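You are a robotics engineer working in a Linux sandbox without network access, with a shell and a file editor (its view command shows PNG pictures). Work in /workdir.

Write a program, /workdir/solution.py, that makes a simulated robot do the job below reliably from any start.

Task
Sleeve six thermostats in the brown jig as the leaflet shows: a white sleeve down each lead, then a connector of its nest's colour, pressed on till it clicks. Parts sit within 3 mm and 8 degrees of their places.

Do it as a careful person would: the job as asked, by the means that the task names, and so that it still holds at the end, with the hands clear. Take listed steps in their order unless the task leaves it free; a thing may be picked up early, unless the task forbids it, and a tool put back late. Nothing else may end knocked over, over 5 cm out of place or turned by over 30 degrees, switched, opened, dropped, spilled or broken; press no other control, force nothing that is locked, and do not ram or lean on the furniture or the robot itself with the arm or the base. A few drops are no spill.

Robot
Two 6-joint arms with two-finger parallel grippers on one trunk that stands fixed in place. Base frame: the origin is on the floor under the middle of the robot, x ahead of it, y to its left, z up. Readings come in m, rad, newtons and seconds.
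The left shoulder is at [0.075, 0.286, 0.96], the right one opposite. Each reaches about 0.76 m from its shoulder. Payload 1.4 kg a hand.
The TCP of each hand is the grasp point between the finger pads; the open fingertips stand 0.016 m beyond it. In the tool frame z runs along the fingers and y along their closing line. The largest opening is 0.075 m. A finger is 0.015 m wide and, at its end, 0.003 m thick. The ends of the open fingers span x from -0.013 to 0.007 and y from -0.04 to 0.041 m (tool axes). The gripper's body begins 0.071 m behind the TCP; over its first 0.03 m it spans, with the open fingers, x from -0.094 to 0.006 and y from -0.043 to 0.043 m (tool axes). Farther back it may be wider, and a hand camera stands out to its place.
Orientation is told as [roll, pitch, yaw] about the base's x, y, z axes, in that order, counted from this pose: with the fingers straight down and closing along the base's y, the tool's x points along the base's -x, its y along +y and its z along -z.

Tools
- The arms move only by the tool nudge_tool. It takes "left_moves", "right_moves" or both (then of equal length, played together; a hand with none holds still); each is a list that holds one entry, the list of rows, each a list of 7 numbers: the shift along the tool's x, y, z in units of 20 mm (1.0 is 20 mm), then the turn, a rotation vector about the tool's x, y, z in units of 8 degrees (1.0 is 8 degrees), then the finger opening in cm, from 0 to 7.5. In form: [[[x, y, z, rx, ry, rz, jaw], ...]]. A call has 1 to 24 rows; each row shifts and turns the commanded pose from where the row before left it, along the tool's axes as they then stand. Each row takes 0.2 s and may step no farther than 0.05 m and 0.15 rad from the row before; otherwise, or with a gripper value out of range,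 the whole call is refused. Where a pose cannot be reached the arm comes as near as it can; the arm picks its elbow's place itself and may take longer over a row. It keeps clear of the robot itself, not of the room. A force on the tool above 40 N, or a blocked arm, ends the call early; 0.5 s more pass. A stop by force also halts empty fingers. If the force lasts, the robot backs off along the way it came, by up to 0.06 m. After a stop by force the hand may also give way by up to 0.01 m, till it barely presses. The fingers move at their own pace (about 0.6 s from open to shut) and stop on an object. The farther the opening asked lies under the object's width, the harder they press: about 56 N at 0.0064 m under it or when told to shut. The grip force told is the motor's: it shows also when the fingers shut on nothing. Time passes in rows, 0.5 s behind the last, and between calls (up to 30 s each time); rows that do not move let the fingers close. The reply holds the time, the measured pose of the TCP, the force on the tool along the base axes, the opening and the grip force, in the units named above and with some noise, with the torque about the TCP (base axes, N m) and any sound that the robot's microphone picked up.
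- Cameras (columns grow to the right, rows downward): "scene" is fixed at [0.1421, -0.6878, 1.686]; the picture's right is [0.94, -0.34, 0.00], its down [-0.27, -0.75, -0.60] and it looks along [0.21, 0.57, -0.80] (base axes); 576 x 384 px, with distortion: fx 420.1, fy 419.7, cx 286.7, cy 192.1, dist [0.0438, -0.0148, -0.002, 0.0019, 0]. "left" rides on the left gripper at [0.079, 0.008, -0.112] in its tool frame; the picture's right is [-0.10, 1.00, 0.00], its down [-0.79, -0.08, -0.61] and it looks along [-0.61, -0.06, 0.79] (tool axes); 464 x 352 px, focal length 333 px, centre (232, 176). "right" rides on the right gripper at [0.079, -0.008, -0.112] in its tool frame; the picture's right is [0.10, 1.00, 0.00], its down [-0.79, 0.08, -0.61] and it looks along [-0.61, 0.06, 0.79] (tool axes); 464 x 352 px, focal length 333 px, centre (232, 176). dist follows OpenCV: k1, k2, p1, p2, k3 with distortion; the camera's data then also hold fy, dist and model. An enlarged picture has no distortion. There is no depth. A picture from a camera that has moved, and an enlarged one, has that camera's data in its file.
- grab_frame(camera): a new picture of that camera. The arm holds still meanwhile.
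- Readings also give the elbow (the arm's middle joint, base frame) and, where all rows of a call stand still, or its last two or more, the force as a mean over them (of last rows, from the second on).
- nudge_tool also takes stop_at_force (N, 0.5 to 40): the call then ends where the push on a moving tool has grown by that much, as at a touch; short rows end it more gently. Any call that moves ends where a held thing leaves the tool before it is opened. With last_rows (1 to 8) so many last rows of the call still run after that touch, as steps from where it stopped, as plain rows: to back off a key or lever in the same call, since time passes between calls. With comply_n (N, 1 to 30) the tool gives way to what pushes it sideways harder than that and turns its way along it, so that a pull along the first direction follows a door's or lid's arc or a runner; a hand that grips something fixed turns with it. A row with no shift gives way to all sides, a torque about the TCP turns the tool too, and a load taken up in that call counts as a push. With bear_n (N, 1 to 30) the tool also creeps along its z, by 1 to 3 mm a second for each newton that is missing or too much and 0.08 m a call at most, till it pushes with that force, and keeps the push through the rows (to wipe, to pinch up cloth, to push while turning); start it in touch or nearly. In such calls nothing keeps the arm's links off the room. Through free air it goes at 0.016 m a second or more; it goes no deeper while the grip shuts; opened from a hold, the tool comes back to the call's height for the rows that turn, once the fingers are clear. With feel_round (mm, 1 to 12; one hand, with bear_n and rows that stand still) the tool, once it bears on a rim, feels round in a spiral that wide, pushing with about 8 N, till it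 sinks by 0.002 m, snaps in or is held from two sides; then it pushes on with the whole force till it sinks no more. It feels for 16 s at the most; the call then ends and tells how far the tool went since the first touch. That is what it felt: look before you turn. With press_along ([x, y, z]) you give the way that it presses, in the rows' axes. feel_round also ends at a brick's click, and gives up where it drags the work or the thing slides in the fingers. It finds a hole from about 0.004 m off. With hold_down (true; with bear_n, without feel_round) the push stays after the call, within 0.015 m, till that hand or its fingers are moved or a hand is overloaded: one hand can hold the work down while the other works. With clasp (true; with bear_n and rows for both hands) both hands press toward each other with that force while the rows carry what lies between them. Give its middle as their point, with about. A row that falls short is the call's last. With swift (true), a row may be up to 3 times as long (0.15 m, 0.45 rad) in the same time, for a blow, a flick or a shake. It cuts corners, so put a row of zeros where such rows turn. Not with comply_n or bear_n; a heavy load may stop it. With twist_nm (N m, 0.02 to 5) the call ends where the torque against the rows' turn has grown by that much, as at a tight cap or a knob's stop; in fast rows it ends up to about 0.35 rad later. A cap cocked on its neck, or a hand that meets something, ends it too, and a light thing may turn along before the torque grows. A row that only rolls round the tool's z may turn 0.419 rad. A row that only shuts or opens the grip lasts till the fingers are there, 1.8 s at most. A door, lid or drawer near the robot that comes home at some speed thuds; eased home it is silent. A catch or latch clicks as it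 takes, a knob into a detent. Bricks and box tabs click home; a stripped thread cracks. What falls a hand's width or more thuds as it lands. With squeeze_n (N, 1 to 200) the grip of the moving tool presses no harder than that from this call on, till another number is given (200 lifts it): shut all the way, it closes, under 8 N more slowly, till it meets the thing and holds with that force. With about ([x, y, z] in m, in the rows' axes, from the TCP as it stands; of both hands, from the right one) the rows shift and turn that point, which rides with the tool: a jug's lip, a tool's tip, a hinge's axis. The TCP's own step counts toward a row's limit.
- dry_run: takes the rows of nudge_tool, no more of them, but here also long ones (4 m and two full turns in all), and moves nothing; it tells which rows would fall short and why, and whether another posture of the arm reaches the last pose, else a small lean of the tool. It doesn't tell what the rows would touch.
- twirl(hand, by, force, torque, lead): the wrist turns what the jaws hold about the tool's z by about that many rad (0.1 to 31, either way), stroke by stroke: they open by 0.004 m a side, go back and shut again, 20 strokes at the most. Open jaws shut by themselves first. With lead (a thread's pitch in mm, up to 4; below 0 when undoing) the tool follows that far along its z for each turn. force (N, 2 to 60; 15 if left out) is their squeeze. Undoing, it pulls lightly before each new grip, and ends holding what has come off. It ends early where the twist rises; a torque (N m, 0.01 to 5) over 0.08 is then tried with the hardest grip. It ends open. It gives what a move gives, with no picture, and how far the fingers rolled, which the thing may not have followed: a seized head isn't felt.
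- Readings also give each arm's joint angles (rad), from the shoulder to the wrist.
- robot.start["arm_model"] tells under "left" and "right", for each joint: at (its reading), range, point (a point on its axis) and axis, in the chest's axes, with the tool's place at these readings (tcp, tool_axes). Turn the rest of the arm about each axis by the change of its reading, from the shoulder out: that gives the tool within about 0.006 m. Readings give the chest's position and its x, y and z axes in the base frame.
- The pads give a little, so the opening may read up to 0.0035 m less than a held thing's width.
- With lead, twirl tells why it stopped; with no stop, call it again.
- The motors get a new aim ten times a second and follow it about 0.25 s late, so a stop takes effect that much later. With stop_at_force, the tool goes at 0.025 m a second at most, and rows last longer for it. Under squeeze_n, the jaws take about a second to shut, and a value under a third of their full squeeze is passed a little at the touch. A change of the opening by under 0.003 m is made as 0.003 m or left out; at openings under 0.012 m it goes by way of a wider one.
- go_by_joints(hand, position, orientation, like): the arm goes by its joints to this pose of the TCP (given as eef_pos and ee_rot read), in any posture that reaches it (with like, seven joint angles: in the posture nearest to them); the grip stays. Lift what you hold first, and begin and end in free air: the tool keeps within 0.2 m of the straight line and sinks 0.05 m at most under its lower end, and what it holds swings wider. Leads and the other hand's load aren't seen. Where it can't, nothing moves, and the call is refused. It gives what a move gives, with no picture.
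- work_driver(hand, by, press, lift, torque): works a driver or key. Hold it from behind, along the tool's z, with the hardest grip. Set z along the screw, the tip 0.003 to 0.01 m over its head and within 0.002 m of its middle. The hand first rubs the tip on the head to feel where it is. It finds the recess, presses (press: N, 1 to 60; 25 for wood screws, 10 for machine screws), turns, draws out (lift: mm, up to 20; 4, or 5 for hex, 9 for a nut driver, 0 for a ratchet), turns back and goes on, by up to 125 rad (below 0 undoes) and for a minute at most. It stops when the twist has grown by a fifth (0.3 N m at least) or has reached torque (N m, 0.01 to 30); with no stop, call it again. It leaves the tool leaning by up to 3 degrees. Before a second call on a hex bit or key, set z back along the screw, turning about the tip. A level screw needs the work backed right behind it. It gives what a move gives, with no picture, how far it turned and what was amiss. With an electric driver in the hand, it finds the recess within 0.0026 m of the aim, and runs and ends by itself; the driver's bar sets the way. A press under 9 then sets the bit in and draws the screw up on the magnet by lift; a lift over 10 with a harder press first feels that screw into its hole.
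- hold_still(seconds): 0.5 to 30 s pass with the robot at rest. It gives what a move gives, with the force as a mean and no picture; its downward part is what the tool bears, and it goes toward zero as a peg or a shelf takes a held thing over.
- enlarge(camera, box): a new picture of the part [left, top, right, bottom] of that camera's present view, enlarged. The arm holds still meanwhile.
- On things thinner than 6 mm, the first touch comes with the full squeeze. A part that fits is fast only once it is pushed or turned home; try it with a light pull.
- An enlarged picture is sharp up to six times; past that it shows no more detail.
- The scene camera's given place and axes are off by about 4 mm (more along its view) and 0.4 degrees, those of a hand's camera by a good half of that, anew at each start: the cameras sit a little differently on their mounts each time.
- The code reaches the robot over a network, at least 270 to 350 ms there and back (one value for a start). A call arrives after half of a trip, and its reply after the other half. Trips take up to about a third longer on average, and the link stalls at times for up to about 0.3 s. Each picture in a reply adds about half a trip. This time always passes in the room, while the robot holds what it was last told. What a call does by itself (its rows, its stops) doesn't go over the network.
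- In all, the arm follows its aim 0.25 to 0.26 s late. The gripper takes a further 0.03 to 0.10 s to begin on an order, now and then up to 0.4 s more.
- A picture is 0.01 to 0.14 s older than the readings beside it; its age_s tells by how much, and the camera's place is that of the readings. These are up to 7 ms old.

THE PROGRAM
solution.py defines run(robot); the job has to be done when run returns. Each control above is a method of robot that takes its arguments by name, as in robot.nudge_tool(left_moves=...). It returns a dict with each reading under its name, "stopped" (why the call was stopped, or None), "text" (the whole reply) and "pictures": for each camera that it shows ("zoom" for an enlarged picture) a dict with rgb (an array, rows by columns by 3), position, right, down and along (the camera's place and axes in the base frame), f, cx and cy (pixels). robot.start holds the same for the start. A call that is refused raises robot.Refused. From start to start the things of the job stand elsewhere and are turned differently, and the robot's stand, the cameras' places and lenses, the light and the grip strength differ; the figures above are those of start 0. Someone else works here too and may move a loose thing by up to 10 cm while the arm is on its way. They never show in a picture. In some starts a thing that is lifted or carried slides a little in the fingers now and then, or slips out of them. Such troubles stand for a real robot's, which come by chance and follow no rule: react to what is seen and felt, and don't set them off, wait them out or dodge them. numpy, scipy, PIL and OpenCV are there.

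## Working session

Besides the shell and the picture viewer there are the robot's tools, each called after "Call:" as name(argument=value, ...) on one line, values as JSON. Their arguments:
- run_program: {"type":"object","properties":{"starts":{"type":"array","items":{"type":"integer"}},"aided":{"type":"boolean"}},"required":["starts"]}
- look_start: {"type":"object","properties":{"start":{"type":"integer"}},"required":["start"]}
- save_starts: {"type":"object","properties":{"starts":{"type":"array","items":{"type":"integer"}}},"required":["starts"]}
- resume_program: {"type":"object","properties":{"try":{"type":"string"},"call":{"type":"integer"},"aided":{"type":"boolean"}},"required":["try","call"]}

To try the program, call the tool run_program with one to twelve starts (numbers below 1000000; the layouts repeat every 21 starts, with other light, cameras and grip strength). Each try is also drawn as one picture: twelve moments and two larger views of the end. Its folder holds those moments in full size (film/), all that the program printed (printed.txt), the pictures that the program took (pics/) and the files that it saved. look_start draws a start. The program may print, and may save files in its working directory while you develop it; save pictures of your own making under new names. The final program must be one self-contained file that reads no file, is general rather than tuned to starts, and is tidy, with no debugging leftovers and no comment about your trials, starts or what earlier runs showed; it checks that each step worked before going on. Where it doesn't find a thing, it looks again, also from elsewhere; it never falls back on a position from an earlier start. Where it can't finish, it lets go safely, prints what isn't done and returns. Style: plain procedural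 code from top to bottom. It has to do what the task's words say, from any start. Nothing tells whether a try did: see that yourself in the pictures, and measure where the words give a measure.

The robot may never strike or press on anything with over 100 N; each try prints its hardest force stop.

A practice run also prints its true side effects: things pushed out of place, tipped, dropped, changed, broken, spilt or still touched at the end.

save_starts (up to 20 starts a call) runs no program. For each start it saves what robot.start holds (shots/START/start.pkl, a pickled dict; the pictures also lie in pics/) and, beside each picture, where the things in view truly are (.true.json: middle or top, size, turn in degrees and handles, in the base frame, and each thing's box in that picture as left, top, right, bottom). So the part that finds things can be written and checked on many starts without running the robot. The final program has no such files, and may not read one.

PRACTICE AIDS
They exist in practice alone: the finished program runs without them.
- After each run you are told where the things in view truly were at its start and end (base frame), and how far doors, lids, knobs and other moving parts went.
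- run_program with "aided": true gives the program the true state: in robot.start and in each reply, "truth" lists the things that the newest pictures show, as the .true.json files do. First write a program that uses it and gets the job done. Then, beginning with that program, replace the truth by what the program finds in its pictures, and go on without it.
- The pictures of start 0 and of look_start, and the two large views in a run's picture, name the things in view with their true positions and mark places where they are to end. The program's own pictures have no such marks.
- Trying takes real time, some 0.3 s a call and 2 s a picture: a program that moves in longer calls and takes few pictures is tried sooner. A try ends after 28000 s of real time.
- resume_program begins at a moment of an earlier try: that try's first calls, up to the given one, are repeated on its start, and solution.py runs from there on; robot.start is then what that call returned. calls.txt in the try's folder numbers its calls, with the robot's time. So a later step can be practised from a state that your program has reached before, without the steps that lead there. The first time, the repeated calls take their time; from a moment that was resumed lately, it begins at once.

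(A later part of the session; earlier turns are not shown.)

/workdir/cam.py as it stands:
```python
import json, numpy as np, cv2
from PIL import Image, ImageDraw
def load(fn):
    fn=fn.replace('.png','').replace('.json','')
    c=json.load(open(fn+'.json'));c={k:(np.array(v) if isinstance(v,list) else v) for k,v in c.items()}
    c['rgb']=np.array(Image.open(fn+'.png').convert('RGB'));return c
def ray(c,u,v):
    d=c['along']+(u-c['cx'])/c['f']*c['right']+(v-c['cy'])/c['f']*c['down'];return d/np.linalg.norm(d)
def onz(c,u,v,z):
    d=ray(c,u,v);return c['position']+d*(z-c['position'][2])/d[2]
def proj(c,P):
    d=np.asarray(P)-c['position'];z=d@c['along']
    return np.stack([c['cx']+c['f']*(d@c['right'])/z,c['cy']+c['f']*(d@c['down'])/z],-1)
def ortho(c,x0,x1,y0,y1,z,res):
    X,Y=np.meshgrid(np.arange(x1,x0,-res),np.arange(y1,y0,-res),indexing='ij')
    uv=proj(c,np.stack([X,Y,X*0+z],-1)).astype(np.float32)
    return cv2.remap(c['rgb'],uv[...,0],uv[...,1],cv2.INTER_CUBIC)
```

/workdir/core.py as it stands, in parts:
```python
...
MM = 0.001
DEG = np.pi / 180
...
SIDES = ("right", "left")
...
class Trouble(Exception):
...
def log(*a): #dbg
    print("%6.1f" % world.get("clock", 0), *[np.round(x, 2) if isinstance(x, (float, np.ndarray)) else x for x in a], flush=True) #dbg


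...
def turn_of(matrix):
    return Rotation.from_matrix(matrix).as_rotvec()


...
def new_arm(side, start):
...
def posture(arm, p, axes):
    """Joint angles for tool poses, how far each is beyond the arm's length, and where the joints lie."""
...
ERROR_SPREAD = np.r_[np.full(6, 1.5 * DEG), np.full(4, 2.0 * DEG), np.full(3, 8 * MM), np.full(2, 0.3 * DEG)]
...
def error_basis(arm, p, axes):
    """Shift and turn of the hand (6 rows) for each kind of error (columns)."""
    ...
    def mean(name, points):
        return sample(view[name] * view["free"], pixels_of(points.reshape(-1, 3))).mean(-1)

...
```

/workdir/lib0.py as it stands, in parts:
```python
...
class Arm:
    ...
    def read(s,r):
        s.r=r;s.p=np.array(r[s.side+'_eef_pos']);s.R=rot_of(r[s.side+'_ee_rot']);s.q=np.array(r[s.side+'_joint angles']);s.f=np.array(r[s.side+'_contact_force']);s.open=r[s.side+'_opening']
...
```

```bash
cd /workdir && cat src/50_bench.py e1.py build.py
```

```text
# ---------------------------------------------------------------- the jig and the holder

# The jig's frame lies in its top, amid the nests; y runs along the row, the coloured dots lie at -x.
DOTS = np.array([(-21 * MM, y, 0) for y in NEST_Y])
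JIG_EDGES = np.vstack([edge_box((-32 * MM, 24 * MM), (-156 * MM, 156 * MM), 0, (8, 50))]
                      + [edge_box((-9.6 * MM, 9.6 * MM), (y - 15.6 * MM, y + 15.6 * MM), 0, (5, 7)) for y in NEST_Y]
                      + [edge_ring(middle, 7 * MM, 16) for middle in DOTS])
HOLDER_EDGES = np.vstack([edge_box((-84 * MM, 84 * MM), (-62 * MM, 62 * MM), 0, (24, 18))]
                         + [edge_ring(middle, 5.3 * MM, 12) for middle in HOLDER_HOLES])


def grid(xs, ys, z=0.0):
    return np.stack(np.broadcast_arrays(np.asarray(xs)[:, None], np.asarray(ys)[None], z), -1)


def level_frame(x, height):
    return np.array([x[0], x[1], height]), yawed(x[2])


def jig_score(view, pixels_of):
    """How well the picture shows the jig where pixels_of puts the points of the jig's frame."""
    def mean(name, points):
        return sample(view[name] * view["free"], pixels_of(points.reshape(-1, 3))).mean(-1)

    ys = np.linspace(-150, 150, 26) * MM
    score = mean("brown", grid(np.array([-8, 12, 20]) * MM, ys))
    score = score - mean("brown", grid(np.array([-44, 36]) * MM, ys))
    score = score - 0.3 * mean("brown", grid(np.array([-20, 0, 20]) * MM, np.array([-172, 172]) * MM))
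    for middle, colour in zip(DOTS, world.get("colours", [None] * 6)):
        spot = middle + grid(np.array([-3, 3]) * MM, np.array([-3, 3]) * MM)
        score = score + (mean(colour, spot) if colour else sum(mean(name, spot) for name in COLOURS)) / 4
    return score


def find_jig(view):
    """Place and heading of the jig, sought all over the bench in front of the robot, or None."""
    xs, ys = np.arange(0.1, 0.9, 0.004), np.arange(-0.8, 0.8, 0.004)
    brown = sample(view["brown"] * view["free"], project(view, grid(xs, ys, JIG_TOP)))
    square = grid(np.arange(-50, 51) * 0.004, np.arange(-50, 51) * 0.004)
    guesses = []
    for angle in np.arange(0, 180, 3) * DEG:
        across, along = np.abs(square @ yawed(angle))[..., :2].transpose(2, 0, 1)
        inside = (across < 0.028) & (along < 0.156)
        around = (across < 0.05) & (along < 0.19) & ~inside
        match = cv2.filter2D(brown, -1, (inside / inside.sum() - around / around.sum()).astype(np.float32),
                             borderType=cv2.BORDER_CONSTANT)
        i, j = np.unravel_index(match.argmax(), match.shape)
        guesses.append((match[i, j], xs[i], ys[j], angle))
    quality, x, y, angle = max(guesses)
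    if quality < 0.25:
        return None
    near = np.array([(*(np.array([x, y, 0]) + yawed(a) @ [u, v, 0])[:2], a) for a in angle + np.array([-2, 0, 2, 178, 180, 182]) * DEG
                     for u in np.arange(-12, 13, 3) * MM for v in np.arange(-72, 73, 3) * MM])
    origins = np.c_[near[:, :2], np.full(len(near), JIG_TOP)]
    score = jig_score(view, lambda points: project(view, origins[:, None] + points @ yawed(near[:, 2]).transpose(0, 2, 1)))
    return near[score.argmax()] if score.max() > 0.9 else None


def fit_level(view, edges, x, height, reaches):
    x, _, miss = fit_edges(view, lambda y: project(view, placed(level_frame(y, height), edges)), x,
                           (0.01, 0.01, 0.05), reaches)
    return x, np.mean(miss < 1.2)


def dot_colours(view):
    spots = project(view, placed(world["jig"], DOTS[:, None] + edge_ring((0, 0, 0), 5 * MM, 12)[:, 0]))
    return np.array([sample(view[name] * view["free"], spots).mean(1) for name in COLOURS]).T


def find_holder(view):
    """Place and heading of the holder, found by its six white sleeves, or None."""
    size = 2 * int(8 * MM * pixels_per_metre(view, world["jig"][0])) + 3
    pale = cv2.GaussianBlur(view["rgb"].min(2), (0, 0), 0.8)
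    ridge = cv2.dilate(ramp(cv2.morphologyEx(pale, cv2.MORPH_TOPHAT, np.ones((size, size), np.uint8)), 25, 80),
                       np.ones((3, 3), np.uint8))
    xs, ys = np.arange(-0.2, 0.25, 0.002), np.arange(-0.55, 0.55, 0.002)
    feet = placed(world["jig"], grid(xs, ys, HOLDER_TOP - JIG_TOP))
    standing = np.mean([sample(ridge, project(view, feet + h * UP)) for h in np.arange(4, 50, 5) * MM], 0)
    standing -= 0.5 * np.mean([sample(ridge, project(view, feet + h * UP)) for h in np.array([-12, -7, 57, 62]) * MM], 0)
    match = np.mean([ndimage.shift(standing, -offset[:2] / 0.002, order=1) for offset in HOLDER_SLEEVES], 0)
    if match.max() < 0.45:
        return None
    return np.r_[feet[np.unravel_index(match.argmax(), match.shape)][:2], heading(world["jig"][1][:, 0])]


def moved_camera(view, x):
    return dict(view, pose=(view["pose"][0] + x[:3], turn(x[3:]) @ view["pose"][1]))


def locate_camera(view, doubt=1.5 * DEG):
    """Correct a hand picture's camera pose by the jig and the holder in it. Tells whether that worked."""
    pixels = view["f"] * doubt
    reach = np.arange(-1, 1.01, min(0.25, view["f"] / 110 / pixels)) * pixels
    shifts = grid(reach, reach)[..., :2].reshape(-1, 1, 2)
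    guesses = []
    for roll in np.arange(-(doubt // (2 * DEG)), doubt // (2 * DEG) + 1) * 2 * DEG:
        rolled = moved_camera(view, np.r_[0, 0, 0, roll * view["pose"][1][:, 2]])
        score = jig_score(view, lambda points: project(rolled, placed(world["jig"], points)) + shifts)
        score -= 0.02 * norm(shifts[:, 0]) / pixels
        swing = np.cross(rays(rolled, view["centre"] + shifts[score.argmax(), 0]), rolled["pose"][1][:, 2])
        guesses.append((score.max(), roll, turn_of(turn(swing) @ turn(roll * view["pose"][1][:, 2]))))
    score, _, spin = max(guesses)
    x = np.r_[0, 0, 0, spin if score > 0.3 else np.zeros(3)]
    edges = np.vstack([placed(world["jig"], JIG_EDGES), placed(world["holder"], HOLDER_EDGES)])
    edges = edges[in_picture(view, project(moved_camera(view, x), edges[:, 0]), -20)]
    if len(edges) < 40:
        return False
    scale = view["f"] / 333
    x, information, miss = fit_edges(view, lambda y: project(moved_camera(view, y), edges), x, np.r_[[0.01] * 3, [doubt] * 3],
                                     (8 * scale, 5 * scale, 3 * scale, 2 + scale / 2, 2))
    hits = np.sum(miss < 0.8 + 0.2 * scale)
    view["fit"] = (hits, np.sum(~np.isnan(miss)), x) #dbg
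    if hits < 40 or hits < 0.5 * np.sum(~np.isnan(miss)):
        return False
    view["pose"], view["information"] = moved_camera(view, x)["pose"], information
    return True


def calibrate_camera(arm):
    """Find how the camera sits on its mount, from the open fingertips against the light wall."""
    view = look(arm, tool_pose(arm)[0], 1.7)
    tool = true_pose(arm, view["reading"])
    tips = placed(tool, [(6 * MM, s * (arm["opening"] / 2 + 1.2 * MM), 15.7 * MM) for s in (-1, 1)])
    grey = cv2.GaussianBlur(view["grey"], (0, 0), 0.7)
    seen = []
    for u, v in project(view, tips).astype(int):
        left, top = max(u - 36, 0), max(v - 40, 0)
        patch = cv2.resize(grey[top:v + 50, left:u + 36], None, fx=4, fy=4, interpolation=cv2.INTER_CUBIC)
        wall, finger = np.median(patch[:40]), np.percentile(patch, 5)
        labels = ndimage.label(patch < (wall + finger) / 2)[0]
        rows, columns = np.nonzero(labels == np.bincount(labels[-1], minlength=2)[1:].argmax() + 1)
        if wall < 1.6 * finger + 15 or len(rows) < 2000 or rows.min() < 8:
            return False
        end = rows < rows.min() + 10
        seen.append((np.array([columns[end].mean(), rows.min() - 0.5]) - 1.5) / 4 + (left, top))
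    shift = np.zeros(3)
    for _ in range(3):
        miss, slopes = jacobian(lambda x: (project(view, tips - tool[1] @ x) - seen).ravel(), shift)
        shift -= np.linalg.lstsq(slopes, miss, rcond=None)[0]
    log("mount", arm["side"], shift / MM, miss) #dbg
    if norm(shift) > 9 * MM or norm(miss) > 4:
        return False
    arm["shift"] = arm["shift"] + shift
    return True


def rods_of(part):
    return []
def setup(robot):
    np.set_printoptions(linewidth=250,suppress=True,precision=2)
    world.update(robot=robot,boxes=[((np.zeros(3),np.eye(3)),(-0.15,-0.43,0.78),(0.165,0.43,0.895))],parts=[])
    for side in SIDES: arms[side]=new_arm(side,robot.start)
    take_readings(robot.start)
    for a in arms.values():a['aim']=a['reading']
    v=new_view(robot.start['pictures']['scene'],np.ones(3));world['scene']=v['pose'];world['white']=white_balance(v['rgb'])
    for a in arms.values():
        a['white']=white_balance(robot.start['pictures'][a['side']]['rgb'])
        travel(a,*pose_at(a,[0,-0.1,1.3,0.7,0,0]));log(tool_pose(a)[0],calibrate_camera(a))
        travel(a,*pose_at(a,[np.sign(a['base'][1])*0.9,-0.5,1.9,1.2,0,0]))
    v=look(None);x=find_jig(v);log('jig',x)
    world['jig']=level_frame(x,JIG_TOP)
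    v=look(None,world['jig'][0],2.5);x,q=fit_level(v,JIG_EDGES,x,JIG_TOP,(8,4,2,2));log('jig',x*1000,q)
    world['jig']=level_frame(x,JIG_TOP);world['colours']=[COLOURS[i] for i in dot_colours(v).argmax(1)]
    v=look(None,placed(world['jig'],(0,-0.2,0)),2);h=find_holder(v)
    world['holder']=level_frame(h,HOLDER_TOP)
    v=look(None,world['holder'][0],4);h,q=fit_level(v,HOLDER_EDGES,h,HOLDER_TOP,(8,4,2,2));world['holder']=level_frame(h,HOLDER_TOP)
    log('holder',local(world['jig'],world['holder'][0])*1000,(h[2]-x[2])/DEG,q,world['colours'])
    world['boxes']+=[(world['jig'],(-0.032,-0.156,-0.02),(0.024,0.156,0)),(world['holder'],(-0.084,-0.062,-0.02),(0.084,0.062,0.05)),((placed(world['jig'],(0.15,0,-0.014)),world['jig'][1]@turn(np.array([0,0.52,0]))),(0,-0.25,0),(0.3,0.9,0.31))]
def run(robot):
    setup(robot)
    rng=np.random.default_rng(1);data=[]
    for a in arms.values():
        n=0
        for k in range(3000):
            R=tool_axes(rng.uniform(-2.5,2.5),rng.uniform(-0.5,0.9));T=placed(world['jig'],(0,rng.uniform(-0.1,0.1),0))
            d=R@a['mount'][1]@unit(np.array([rng.uniform(-0.2,0.2),-0.27,1]));p=T-d*rng.uniform(0.2,0.42)-R@a['mount'][0]
            if joint_room(a,p,R)<0.1 or lowest_point(a,p,R)[0]<0.865 or min(clearance(a,p,R,0.075))[0]<0.02:continue
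            try:travel(a,p,R)
            except Trouble as e:log(e);continue
            for j in range(1 if n%4 else 4):
                if j:step(a,rng.normal(0,0.003,3))
                v=look(a);ok=locate_camera(v,7*DEG)
                if ok:data.append((a['side'],v['reading'],tool_of(a,v['pose'],a['shift']),v['information'],v['fit'],j))
                else:log('fail',v['n'],v.get('fit'))
            n+=1
            if n==16:break
        travel(a,*pose_at(a,[np.sign(a['base'][1])*0.9,-0.5,1.9,1.2,0,0]))
    pickle.dump(data,open('log.pkl','wb'))
import sys,glob,re
final='final' in sys.argv
extra=[a for a in sys.argv[1:] if a.endswith('.py')]
files=sorted(glob.glob('/workdir/src/*.py'))
txt=''.join(open(f).read() for f in files)
if final: txt=''.join(l for l in txt.splitlines(True) if not l.rstrip().endswith('#dbg'))
open('/workdir/core.py','w').write(txt)
for e in extra: txt+='\n\n'+open(e).read()
if 'core' not in sys.argv: open('/workdir/solution.py','w').write(txt)
compile(txt,'solution.py','exec')
```

```bash
cd /workdir && cat > a1.py <<'EOF'
exec(open('core.py').read())
import glob
np.set_printoptions(linewidth=250,suppress=True,precision=2)
for s in (3,4,10,11):
    data=pickle.load(open(f'runs/008_start{s}/log.pkl','rb'))
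    st=pickle.load(open(f'shots/{s}/start.pkl','rb'))
    for side in SIDES:
        a=new_arm(side,st)
        D=[d for d in data if d[0]==side]
        if not D: continue
        B=[];E=[];I=[]
        for _,rd,tr,info,fit,j in D:
            e=np.r_[tr[0]-rd[0],turn_of(tr[1]@rd[1].T)]
            # camera info -> tool
            lever=tr[1]@a['mount'][0]
            J=np.eye(6);J[:3,3:]=-np.cross(np.eye(3),lever)  # cam shift = d + w x lever
            J[:3,3:]=np.array([np.cross(ei,lever) for ei in np.eye(3)]).T
            cov=np.linalg.inv(J.T@info@J+np.diag(1/np.square([0.05]*3+[0.5]*3)))
            B.append(error_basis(a,*rd));E.append(e);I.append(cov)
        B=np.array(B);E=np.array(E);I=np.array(I);js=np.array([d[5] for d in D])
        print(s,side,len(D),'raw rms mm',E[:,:3].std(0)/MM,'mean',E[:,:3].mean(0)/MM,'deg',np.sqrt((E[:,3:]**2).mean(0))/DEG,'sig',np.median(np.sqrt([np.diag(c) for c in I]),0)/np.r_[[MM]*3,[DEG]*3])
        def fit(idx):
            H=np.diag(1/ERROR_SPREAD**2);g=np.zeros(len(ERROR_SPREAD))
            for i in idx:
                W=np.linalg.inv(I[i]+np.diag(np.r_[[1*MM]*3,[0.3*DEG]*3]**2))
                H=H+B[i].T@W@B[i];g+=B[i].T@W@E[i]
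            return np.linalg.solve(H,g)
        i0=np.flatnonzero(js==0)
        x=fit(i0)
        res=E-B@x
        print('   x',x[:10]/DEG,x[10:13]/MM,x[13:]/DEG)
        loo=np.array([E[i]-B[i]@fit([k for k in i0 if k!=i]) for i in i0])
        print('   res',np.sqrt((res[i0]**2).mean(0))/np.r_[[MM]*3,[DEG]*3],'loo',np.sqrt((loo**2).mean(0))/np.r_[[MM]*3,[DEG]*3])
        sm=np.array([res[i]-res[i-1] for i in range(len(D)) if js[i]>0])
        print('   small steps',np.sqrt((sm**2).mean(0))/np.r_[[MM]*3,[DEG]*3])
EOF
python3 a1.py
```

```text
3 right 28 raw rms mm [1.12 2.11 1.22] mean [ -2.79 -10.27  -2.84] deg [2.42 0.53 1.62] sig [1.23 0.93 1.86 0.28 0.57 0.23]
   x [ 0.9  -0.47  0.13  1.25 -1.13 -1.35  0.36  0.51  0.3   0.94] [ 4.33 -6.8  -1.31] [-0.16 -0.43]
   res [1.18 0.82 0.81 0.19 0.27 0.16] loo [1.31 0.95 0.89 0.21 0.27 0.17]
   small steps [0.94 1.02 0.5  0.08 0.09 0.19]
3 left 28 raw rms mm [2.19 1.5  1.13] mean [-4.85 -1.63  1.51] deg [0.99 0.85 2.5 ] sig [2.32 0.74 1.41 0.27 0.6  0.13]
   x [ 0.15 -0.77  0.25  0.02  0.68 -2.4   1.01  0.82  0.92  1.32] [-1.98 -5.22  2.69] [-0.02 -0.42]
   res [1.06 1.03 0.8  0.25 0.37 0.13] loo [1.16 1.16 0.91 0.28 0.4  0.14]
   small steps [0.48 1.13 0.57 0.04 0.09 0.16]
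4 right 28 raw rms mm [2.56 2.78 2.25] mean [-0.55 -6.14 -3.47] deg [1.72 1.94 1.41] sig [1.1  0.82 1.34 0.24 0.5  0.14]
   x [-0.34  0.13  0.12  1.75 -0.18  1.04  0.01  1.24 -0.03  0.78] [8.67 1.51 1.79] [-0.36 -0.44]
   res [1.01 0.88 0.9  0.17 0.37 0.1 ] loo [1.11 0.99 1.04 0.21 0.39 0.11]
   small steps [0.58 1.36 0.56 0.05 0.09 0.19]
4 left 28 raw rms mm [0.75 1.43 1.06] mean [ 1.13  4.3  -1.48] deg [2.06 0.43 1.01] sig [1.45 1.08 1.41 0.21 0.41 0.18]
   x [ 0.25  0.49 -0.64  1.18  0.38  1.53 -0.06  0.59  0.74  0.45] [ 2.33 -0.97  0.02] [ 0.23 -0.4 ]
   res [0.83 1.09 0.53 0.26 0.19 0.12] loo [0.89 1.18 0.61 0.28 0.2  0.13]
   small steps [0.7  0.77 0.51 0.1  0.09 0.15]
10 right 28 raw rms mm [1.72 1.71 1.88] mean [  0.06 -11.33  -2.47] deg [1.6  0.66 0.89] sig [1.34 0.97 2.18 0.33 0.68 0.22]
   x [-0.21  0.41 -0.32  1.07 -0.16 -1.31  0.26  0.73  0.65  1.05] [ 3.56 -5.89  2.03] [ 0.02 -0.44]
   res [1.7  1.13 1.77 0.41 0.55 0.12] loo [1.83 1.27 1.92 0.45 0.56 0.13]
   small steps [0.77 1.09 0.44 0.06 0.1  0.18]
10 left 28 raw rms mm [0.93 0.89 0.8 ] mean [-1.36 -4.33  0.82] deg [0.93 0.64 0.53] sig [1.3  0.71 1.07 0.17 0.38 0.15]
   x [ 0.26 -0.7  -0.51 -0.15 -1.48  0.23  0.85  0.76  1.47  2.19] [ 0.03 -2.59 -0.45] [ 0.18 -0.3 ]
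   res [0.53 0.71 0.64 0.15 0.25 0.12] loo [0.6  0.81 0.73 0.18 0.28 0.13]
   small steps [0.6  0.81 0.29 0.04 0.06 0.15]
11 right 28 raw rms mm [2.97 2.78 2.04] mean [-3.99  1.51  2.63] deg [0.96 0.92 2.  ] sig [3.52 3.58 1.64 0.94 0.91 0.12]
   x [-0.44 -0.1   0.38  0.42 -1.07 -2.5   0.72  0.51  2.05 -1.11] [0.51 5.78 3.78] [ 0.3  -0.58]
   res [1.77 0.82 1.04 0.26 0.46 0.18] loo [1.95 0.86 1.15 0.28 0.49 0.18]
   small steps [0.32 0.66 0.21 0.08 0.09 0.17]
11 left 28 raw rms mm [1.71 1.57 0.82] mean [-0.04  3.61 -4.83] deg [2.13 2.15 2.95] sig [1.56 0.91 1.39 0.25 0.28 0.24]
   x [-0.71  0.49 -0.47  0.02  0.84  3.24  0.32  0.34  1.53  2.97] [1.69 3.35 1.37] [ 0.13 -0.39]
   res [1.08 0.97 0.6  0.2  0.07 0.17] loo [1.18 1.05 0.71 0.22 0.08 0.18]
   small steps [1.21 0.73 0.3  0.09 0.05 0.13]
```

```bash
cd /workdir && cat > a2.py <<'EOF'
exec(open('core.py').read())
np.set_printoptions(linewidth=250,suppress=True,precision=2)
for s in (4,10):
    data=pickle.load(open(f'runs/008_start{s}/log.pkl','rb'))
    st=pickle.load(open(f'shots/{s}/start.pkl','rb'))
    for side in SIDES:
        a=new_arm(side,st)
        D=[d for d in data if d[0]==side]
        for i,(_,rd,tr,info,fit,j) in enumerate(D):
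            if j==0: continue
            rd0,tr0=D[i-1][1:3]
            dq=posture(a,*rd)[0]-posture(a,*rd0)[0]
            e=np.r_[tr[0]-rd[0],turn_of(tr[1]@rd[1].T)]-np.r_[tr0[0]-rd0[0],turn_of(tr0[1]@rd0[1].T)]
            B=error_basis(a,*rd)[:,:6]
            print(s,side,j,'dq',dq/DEG,'err',e[:3]/MM,e[3:]/DEG,'as joints',np.linalg.solve(B,e)/DEG)
EOF
python3 a2.py
```

```text
4 right 1 dq [ 0.99  0.14  0.51 -0.49 -0.04  0.45] err [ 0.68 -0.8  -0.09] [-0.   -0.   -0.11] as joints [-0.16  0.07 -0.07  0.01  0.01 -0.06]
4 right 2 dq [ 1.    0.2  -0.75  0.1  -0.03  0.96] err [0.43 0.24 1.34] [-0.14  0.24 -0.01] as joints [ 0.02  0.41 -0.84  0.7  -0.03  0.02]
4 right 3 dq [-0.3   0.13  0.95 -0.91  0.01 -0.03] err [-0.8   1.6  -0.32] [ 0.06 -0.08  0.3 ] as joints [ 0.28 -0.11  0.21 -0.2   0.02 -0.01]
4 right 1 dq [ 0.33  2.79 -4.57  1.48 -0.03  0.36] err [ 1.3  -1.38  0.11] [ 0.    0.01 -0.23] as joints [-0.22 -0.02  0.01  0.02  0.01  0.01]
4 right 2 dq [ 0.48 -0.02  1.19 -0.46 -0.11  0.54] err [-0.49  0.04 -0.59] [-0.05 -0.05  0.07] as joints [ 0.07 -0.14  0.39 -0.26 -0.07 -0.02]
4 right 3 dq [ 0.04 -0.65  1.   -0.13  0.01  0.06] err [ 0.34  0.11 -0.2 ] [-0.04  0.09 -0.03] as joints [-0.03  0.26 -0.45  0.27  0.04 -0.  ]
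4 right 1 dq [-0.38  0.18 -0.79  0.25  0.2  -0.41] err [-0.15  0.41  0.69] [0.03 0.02 0.09] as joints [ 0.04 -0.05 -0.11  0.19  0.05 -0.03]
4 right 2 dq [ 0.6   0.15 -0.19 -0.   -0.01  0.24] err [ 0.32 -2.31 -0.06] [-0.05 -0.06 -0.3 ] as joints [-0.33 -0.06  0.08 -0.06 -0.04 -0.06]
4 right 3 dq [-0.34  0.73 -1.02  0.45  0.03 -0.04] err [-0.64  2.51 -0.43] [ 0.09 -0.12  0.3 ] as joints [ 0.35 -0.1   0.29 -0.36  0.05  0.1 ]
4 right 1 dq [-0.5   0.75 -1.74  1.08  0.01 -0.45] err [-0.26  0.45  0.2 ] [-0.05  0.06  0.01] as joints [ 0.07  0.13 -0.28  0.22 -0.02  0.05]
4 right 2 dq [-0.06  0.26  0.23 -0.3  -0.02 -0.04] err [-0.08 -0.27  0.07] [-0.01  0.07  0.  ] as joints [-0.03  0.04 -0.08  0.11  0.03 -0.03]
4 right 3 dq [ 0.48  0.64 -0.26 -0.33  0.01  0.1 ] err [ 1.03 -2.6   0.2 ] [-0.07 -0.   -0.27] as joints [-0.32 -0.04  0.05  0.03 -0.06 -0.05]
4 left 1 dq [-0.2   1.49 -2.26  0.77  0.   -0.23] err [-0.16  1.24 -0.65] [ 0.07 -0.17  0.18] as joints [ 0.1  -0.48  0.94 -0.61  0.12 -0.08]
4 left 2 dq [-0.64 -0.13 -0.25  0.27 -0.   -0.68] err [ 0.49 -0.15  0.19] [0.13 0.13 0.05] as joints [-0.02  0.37 -0.71  0.48  0.08 -0.08]
4 left 3 dq [ 0.34  0.79 -1.46  0.78 -0.02  0.09] err [-1.25 -1.    0.73] [-0.31 -0.03 -0.34] as joints [-0.08 -0.25  0.36 -0.17 -0.29  0.27]
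4 left 1 dq [-0.2  -0.89  1.31 -0.1  -0.33 -0.14] err [0.46 0.31 0.09] [ 0.01 -0.08  0.06] as joints [ 0.05 -0.03  0.03 -0.05  0.07  0.  ]
4 left 2 dq [-0.32 -1.11  1.15  0.01  0.01 -0.25] err [0.54 0.21 0.38] [-0.02  0.06  0.03] as joints [ 0.11  0.07 -0.19  0.12 -0.08  0.07]
4 left 3 dq [ 0.02 -0.8   1.85 -0.73  0.01 -0.02] err [-0.52 -0.26 -0.25] [ 0.04 -0.09 -0.09] as joints [-0.13 -0.07  0.16 -0.12  0.1  -0.03]
4 left 1 dq [-0.58  0.1  -0.89  0.31  0.02 -0.58] err [-0.32  0.16  0.05] [ 0.03 -0.11  0.06] as joints [-0.05 -0.16  0.22 -0.15  0.11 -0.07]
4 left 2 dq [-0.57 -0.18 -0.01  0.2   0.02 -0.54] err [ 0.05 -0.11 -0.33] [0.04 0.1  0.03] as joints [ 0.    0.13 -0.12  0.09 -0.01 -0.03]
4 left 3 dq [ 0.31  0.08 -0.48  0.31 -0.01  0.03] err [-1.49 -1.86  0.69] [-0.01 -0.07 -0.27] as joints [-0.34 -0.09 -0.02  0.04  0.06 -0.05]
4 left 1 dq [-0.83  0.57 -2.48  2.05  0.16 -0.91] err [ 1.1   0.92 -0.27] [0.   0.03 0.17] as joints [ 0.2   0.    0.06 -0.05 -0.03  0.02]
4 left 2 dq [-0.41 -1.14  2.89 -0.92  0.04 -0.42] err [ 0.31 -0.06 -0.75] [0.08 0.04 0.03] as joints [ 0.02  0.15 -0.08  0.02  0.02 -0.01]
4 left 3 dq [-0.7   0.61 -0.81 -0.08  0.14 -0.65] err [-0.1   0.26  0.69] [-0.07 -0.11 -0.04] as joints [-0.01 -0.21  0.19 -0.11  0.03  0.04]
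10 right 1 dq [ 0.87  0.26 -0.06 -0.45 -0.03  0.5 ] err [ 0.1  -2.05 -0.77] [ 0.13 -0.31 -0.18] as joints [-0.26 -0.57  0.96 -0.7  -0.03 -0.09]
10 right 2 dq [ 0.85  0.31 -0.82  0.08 -0.03  0.85] err [ 0.36 -0.   -0.82] [ 0.09 -0.03  0.09] as joints [-0.06 -0.01  0.21 -0.25  0.09 -0.13]
10 right 3 dq [-0.31  0.03  1.   -0.86  0.01 -0.07] err [-1.04  1.7  -0.02] [0.02 0.02 0.24] as joints [ 0.3   0.    0.   -0.01  0.01  0.06]
10 right 1 dq [ 0.61  0.   -0.56  0.26 -0.36  0.51] err [ 0.83 -1.03  0.35] [-0.05  0.05 -0.25] as joints [-0.18 -0.02 -0.09  0.19 -0.03  0.06]
10 right 2 dq [ 0.93 -0.64  1.62 -0.4  -0.53  0.78] err [ 0.34  0.57 -0.01] [-0.02  0.04 -0.02] as joints [ 0.01  0.17 -0.21  0.09  0.01  0.03]
10 right 3 dq [-0.29  0.07 -0.48 -0.04  0.05 -0.05] err [-1.46  0.89 -0.14] [ 0.06 -0.15  0.27] as joints [ 0.29 -0.14  0.26 -0.27 -0.08 -0.03]
10 right 1 dq [-0.03 -0.28  0.28 -0.04 -0.   -0.02] err [-0.32  0.15  0.04] [-0.02  0.01 -0.  ] as joints [ 0.05 -0.02  0.01  0.02 -0.04  0.04]
10 right 2 dq [-0.27 -0.16  0.1  -0.02  0.01 -0.3 ] err [-1.18  1.57  0.23] [-0.02  0.01  0.27] as joints [ 0.26  0.03 -0.1   0.1  -0.   -0.01]
10 right 3 dq [ 0.46 -0.66  0.48  0.03 -0.09  0.08] err [ 1.36 -1.67  0.22] [-0.06  0.01 -0.27] as joints [-0.27  0.01 -0.08  0.12 -0.03 -0.02]
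10 right 1 dq [-0.05  0.24  0.07 -0.26  0.04 -0.07] err [ 0.34 -0.05  0.75] [ 0.04 -0.03 -0.06] as joints [-0.05 -0.02 -0.14  0.12  0.02  0.02]
10 right 2 dq [-1.2  -0.03  0.18 -0.04  0.6  -0.99] err [-0.37  0.12 -0.29] [ 0.03 -0.01  0.03] as joints [ 0.04 -0.06  0.14 -0.1   0.02  0.02]
10 right 3 dq [-0.24 -0.08  0.95 -0.66  0.15 -0.19] err [ 0.18  0.03 -0.46] [0.01 0.   0.02] as joints [-0.02  0.07  0.05 -0.12  0.03 -0.03]
10 left 1 dq [-0.52  1.14 -0.79 -0.66  0.4  -0.08] err [0.81 1.39 0.08] [ 0.03 -0.01  0.27] as joints [ 0.26  0.01 -0.03  0.02  0.03  0.01]
10 left 2 dq [ 0.1   0.51 -0.12 -0.36  0.    0.04] err [-0.27 -0.33 -0.09] [-0.04  0.09 -0.11] as joints [-0.02  0.03 -0.03  0.06 -0.11  0.03]
10 left 3 dq [ 1.21  0.3  -0.98  0.13 -0.25  0.84] err [-0.39 -0.89  0.03] [ 0.04 -0.13 -0.13] as joints [-0.23 -0.07  0.09 -0.13  0.13 -0.03]
10 left 1 dq [-0.23  0.49 -2.33  1.94 -0.01 -0.03] err [0.51 1.53 0.02] [0.01 0.03 0.18] as joints [ 0.23 -0.03  0.04  0.02 -0.02  0.05]
10 left 2 dq [ 0.01 -0.03  0.04 -0.01 -0.    0.  ] err [-0.09 -0.2  -0.03] [ 0.02 -0.03 -0.01] as joints [-0.04 -0.02  0.03 -0.03  0.04 -0.03]
10 left 3 dq [-0.3   0.09  0.01  0.05 -0.   -0.13] err [ 0.11  0.   -0.12] [-0.02  0.06 -0.02] as joints [ 0.02  0.07 -0.09  0.06 -0.05  0.03]
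10 left 1 dq [ 0.98  1.   -0.3  -0.74 -0.18  0.3 ] err [-0.58 -1.13  0.47] [ 0.06  0.03 -0.19] as joints [-0.29 -0.02 -0.13  0.2   0.09 -0.06]
10 left 2 dq [ 0.21  1.52 -0.3  -1.12 -0.06  0.12] err [ 0.17  0.21 -0.17] [ 0.01 -0.01  0.03] as joints [ 0.05  0.03  0.02 -0.06  0.    0.02]
10 left 3 dq [ 0.32 -0.07 -0.68  0.27 -0.15  0.22] err [ 0.13 -0.21 -0.11] [-0.    0.02 -0.07] as joints [-0.    0.08 -0.04 -0.02 -0.05  0.04]
10 left 1 dq [ 0.01 -2.47  4.75 -2.28  0.02 -0.03] err [-0.23 -0.11 -0.17] [ 0.01 -0.05 -0.01] as joints [-0.06 -0.05  0.12 -0.09  0.05 -0.04]
10 left 2 dq [ 0.07  0.35 -0.26 -0.42 -0.01  0.  ] err [-0.31 -0.18  0.54] [-0.08 -0.06 -0.08] as joints [-0.05 -0.12  0.07 -0.05 -0.01  0.03]
10 left 3 dq [-0.8  -0.1  -0.    0.28  0.09 -0.77] err [ 1.56  1.19 -0.61] [0.09 0.1  0.27] as joints [ 0.28  0.17 -0.13  0.07 -0.02  0.01]
```

```bash
cd /workdir && cat t5.py | head -40; cat mont.py; python3 - <<'EOF'
import json
t=json.load(open('shots/5/pics/000_scene.true.json')) if False else None
import glob
print(glob.glob('shots/5/*'),glob.glob('shots/5/pics/*'))
f=glob.glob('shots/5/pics/*scene*.true.json')[0]
t=json.load(open(f))
for x in (t if isinstance(t,list) else t['things']): print(x)
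EOF
```

```text
from cam import *
import pickle
np.set_printoptions(linewidth=200,suppress=True,precision=3)
def truth(s):
    th={}
    for c in ['scene','left','right']:
        for t in json.load(open(f'shots/{s}/pics/000_{c}.true.json'))['things']: th[(t['name'],tuple(t['centre']))]=t
    return list(th.values())
JY={0:0,1:-.05,2:0,3:.1,4:0,5:-.1,9:.05,10:.05,12:.05,13:-.1,14:-.05,16:-.1,18:.05,19:0}
def bench(s):
    if s in JY:return np.array([0.485,JY[s],0]),np.eye(3)
    P=np.mean([t['centre'] for t in truth(s) if 'sleeve' in t['name']],0);a=-np.pi/4;B=np.array([[np.cos(a),-np.sin(a),0],[np.sin(a),np.cos(a),0],[0,0,1]])
    o=P-B@[0.074,-0.255,0];o[2]=0;return o,B
def scene(s):
    c=dict(pickle.load(open(f'shots/{s}/start.pkl','rb'))['pictures']['scene']);K=np.array([[c['f'],0,c['cx']-.5],[0,c['fy'],c['cy']-.5],[0,0,1]]);K2=K.copy();K2[1,1]=c['f']
    c['rgb']=cv2.undistort(c['rgb'],K,c['dist'],None,K2);return c
if __name__=='__main__':
    W=Image.new('RGB',(5*400,4*250))
    for s in range(20):
        c=scene(s);o,B=bench(s)
        X,Y=np.meshgrid(np.arange(0.6,-0.4,-0.004),np.arange(0.9,-0.7,-0.004),indexing='ij')
        uv=proj(c,np.stack([X,Y,X*0+0.745],-1)@B.T+o).astype(np.float32)-.5
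        im=Image.fromarray(cv2.remap(c['rgb'],uv[...,0],uv[...,1],cv2.INTER_LINEAR));d=ImageDraw.Draw(im)
        for x in (0,0.2):d.line([(0,(0.6-x)/.004),(400,(0.6-x)/.004)],fill=(0,255,255))
        for y in (-0.2,0,0.2,0.4):d.line([((0.9-y)/.004,0),((0.9-y)/.004,250)],fill=(0,255,255))
        d.text((2,2),str(s),fill=(255,0,0));W.paste(im,(s%5*400,s//5*250))
        if s not in JY:print(s,o)
    W.save('pics/a.png')
    for k in('thermo','conn'):
        P=np.array([(np.array(t['centre'])-bench(s)[0])@bench(s)[1] for s in range(20) for t in truth(s) if k in t['name']]);print(k,P.min(0),P.max(0))
import sys
from PIL import Image, ImageDraw
def mont(files,out,cols=3,scale=1.0,label=True):
    ims=[Image.open(f).convert('RGB') for f in files]
    w=int(max(i.width for i in ims)*scale);h=int(max(i.height for i in ims)*scale)
    W=Image.new('RGB',(w*min(cols,len(ims)),h*((len(ims)+cols-1)//cols)))
    for k,i in enumerate(ims):
        i=i.resize((int(i.width*scale),int(i.height*scale)),Image.LANCZOS)
        if label: ImageDraw.Draw(i).text((3,3),files[k].split('/')[-1],fill=(255,255,0))
        W.paste(i,(w*(k%cols),h*(k//cols)))
    W.save(out)
if __name__=='__main__':
    mont(sys.argv[4:],sys.argv[1],int(sys.argv[2]),float(sys.argv[3]))
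['shots/5/start.pkl', 'shots/5/pics'] ['shots/5/pics/000_scene.png', 'shots/5/pics/000_left.json', 'shots/5/pics/000_left.png', 'shots/5/pics/000_scene.json', 'shots/5/pics/000_scene.true.json', 'shots/5/pics/000_right.true.json', 'shots/5/pics/000_right.png', 'shots/5/pics/000_left.true.json', 'shots/5/pics/000_right.json']
{'name': 'stiff-lead thermostat', 'centre': [0.478, 0.196, 0.787], 'size': [0.03, 0.018, 0.094], 'yaw': 160.0, 'tilt': 0, 'foot_top_z': [0.74, 0.834], 'box': [267, 310, 290, 356]}
{'name': 'short sleeve', 'centre': [0.537, -0.313, 0.777], 'size': [0.005, 0.004, 0.066], 'yaw': -90.0, 'tilt': 0, 'foot_top_z': [0.744, 0.81], 'box': [288, 128, 291, 148]}
{'name': 'stiff-lead thermostat', 'centre': [0.632, 0.037, 0.787], 'size': [0.03, 0.018, 0.094], 'yaw': 178.0, 'tilt': 0, 'foot_top_z': [0.74, 0.834], 'box': [199, 223, 219, 265]}
{'name': 'short sleeve', 'centre': [0.537, -0.355, 0.777], 'size': [0.005, 0.004, 0.066], 'yaw': -90.0, 'tilt': 0, 'foot_top_z': [0.744, 0.81], 'box': [292, 118, 294, 138]}
{'name': 'stiff-lead thermostat', 'centre': [0.585, 0.182, 0.787], 'size': [0.03, 0.018, 0.094], 'yaw': 124.0, 'tilt': 0, 'foot_top_z': [0.74, 0.834], 'box': [205, 293, 223, 341]}
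{'name': 'short sleeve', 'centre': [0.537, -0.397, 0.777], 'size': [0.005, 0.004, 0.066], 'yaw': -90.0, 'tilt': 0, 'foot_top_z': [0.744, 0.81], 'box': [294, 109, 296, 129]}
{'name': 'stiff-lead thermostat', 'centre': [0.432, -0.044, 0.787], 'size': [0.03, 0.018, 0.094], 'yaw': -168.0, 'tilt': 0, 'foot_top_z': [0.74, 0.834], 'box': [316, 203, 332, 245]}
{'name': 'short sleeve', 'centre': [0.581, -0.313, 0.777], 'size': [0.005, 0.004, 0.066], 'yaw': -90.0, 'tilt': 0, 'foot_top_z': [0.744, 0.81], 'box': [269, 126, 271, 146]}
{'name': 'stiff-lead thermostat', 'centre': [0.692, 0.234, 0.787], 'size': [0.03, 0.018, 0.094], 'yaw': -1.0, 'tilt': 0, 'foot_top_z': [0.74, 0.834], 'box': [123, 312, 148, 357]}
{'name': 'short sleeve', 'centre': [0.581, -0.355, 0.777], 'size': [0.005, 0.004, 0.066], 'yaw': -90.0, 'tilt': 0, 'foot_top_z': [0.744, 0.81], 'box': [272, 117, 275, 137]}
{'name': 'stiff-lead thermostat', 'centre': [0.402, 0.019, 0.787], 'size': [0.03, 0.018, 0.094], 'yaw': -120.0, 'tilt': 0, 'foot_top_z': [0.74, 0.834], 'box': [328, 230, 346, 275]}
{'name': 'short sleeve', 'centre': [0.581, -0.397, 0.777], 'size': [0.005, 0.004, 0.066], 'yaw': -90.0, 'tilt': 0, 'foot_top_z': [0.744, 0.81], 'box': [275, 108, 278, 127]}
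{'name': 'red connector', 'centre': [0.486, -0.074, 0.753], 'size': [0.009, 0.009, 0.026], 'yaw': -153.0, 'tilt': 90, 'foot_top_z': [0.748, 0.759], 'box': [295, 218, 302, 227]}
{'name': 'blue connector', 'centre': [0.369, -0.328, 0.745], 'size': [0.009, 0.009, 0.026], 'yaw': 162.0, 'tilt': 90, 'foot_top_z': [0.74, 0.749]}
{'name': 'yellow connector', 'centre': [0.508, -0.117, 0.759], 'size': [0.009, 0.009, 0.026], 'yaw': 48.0, 'tilt': 90, 'foot_top_z': [0.754, 0.763], 'box': [283, 200, 296, 208]}
{'name': 'blue connector', 'centre': [0.503, -0.274, 0.745], 'size': [0.009, 0.009, 0.026], 'yaw': 178.0, 'tilt': 90, 'foot_top_z': [0.74, 0.749], 'box': [296, 162, 308, 166]}
```

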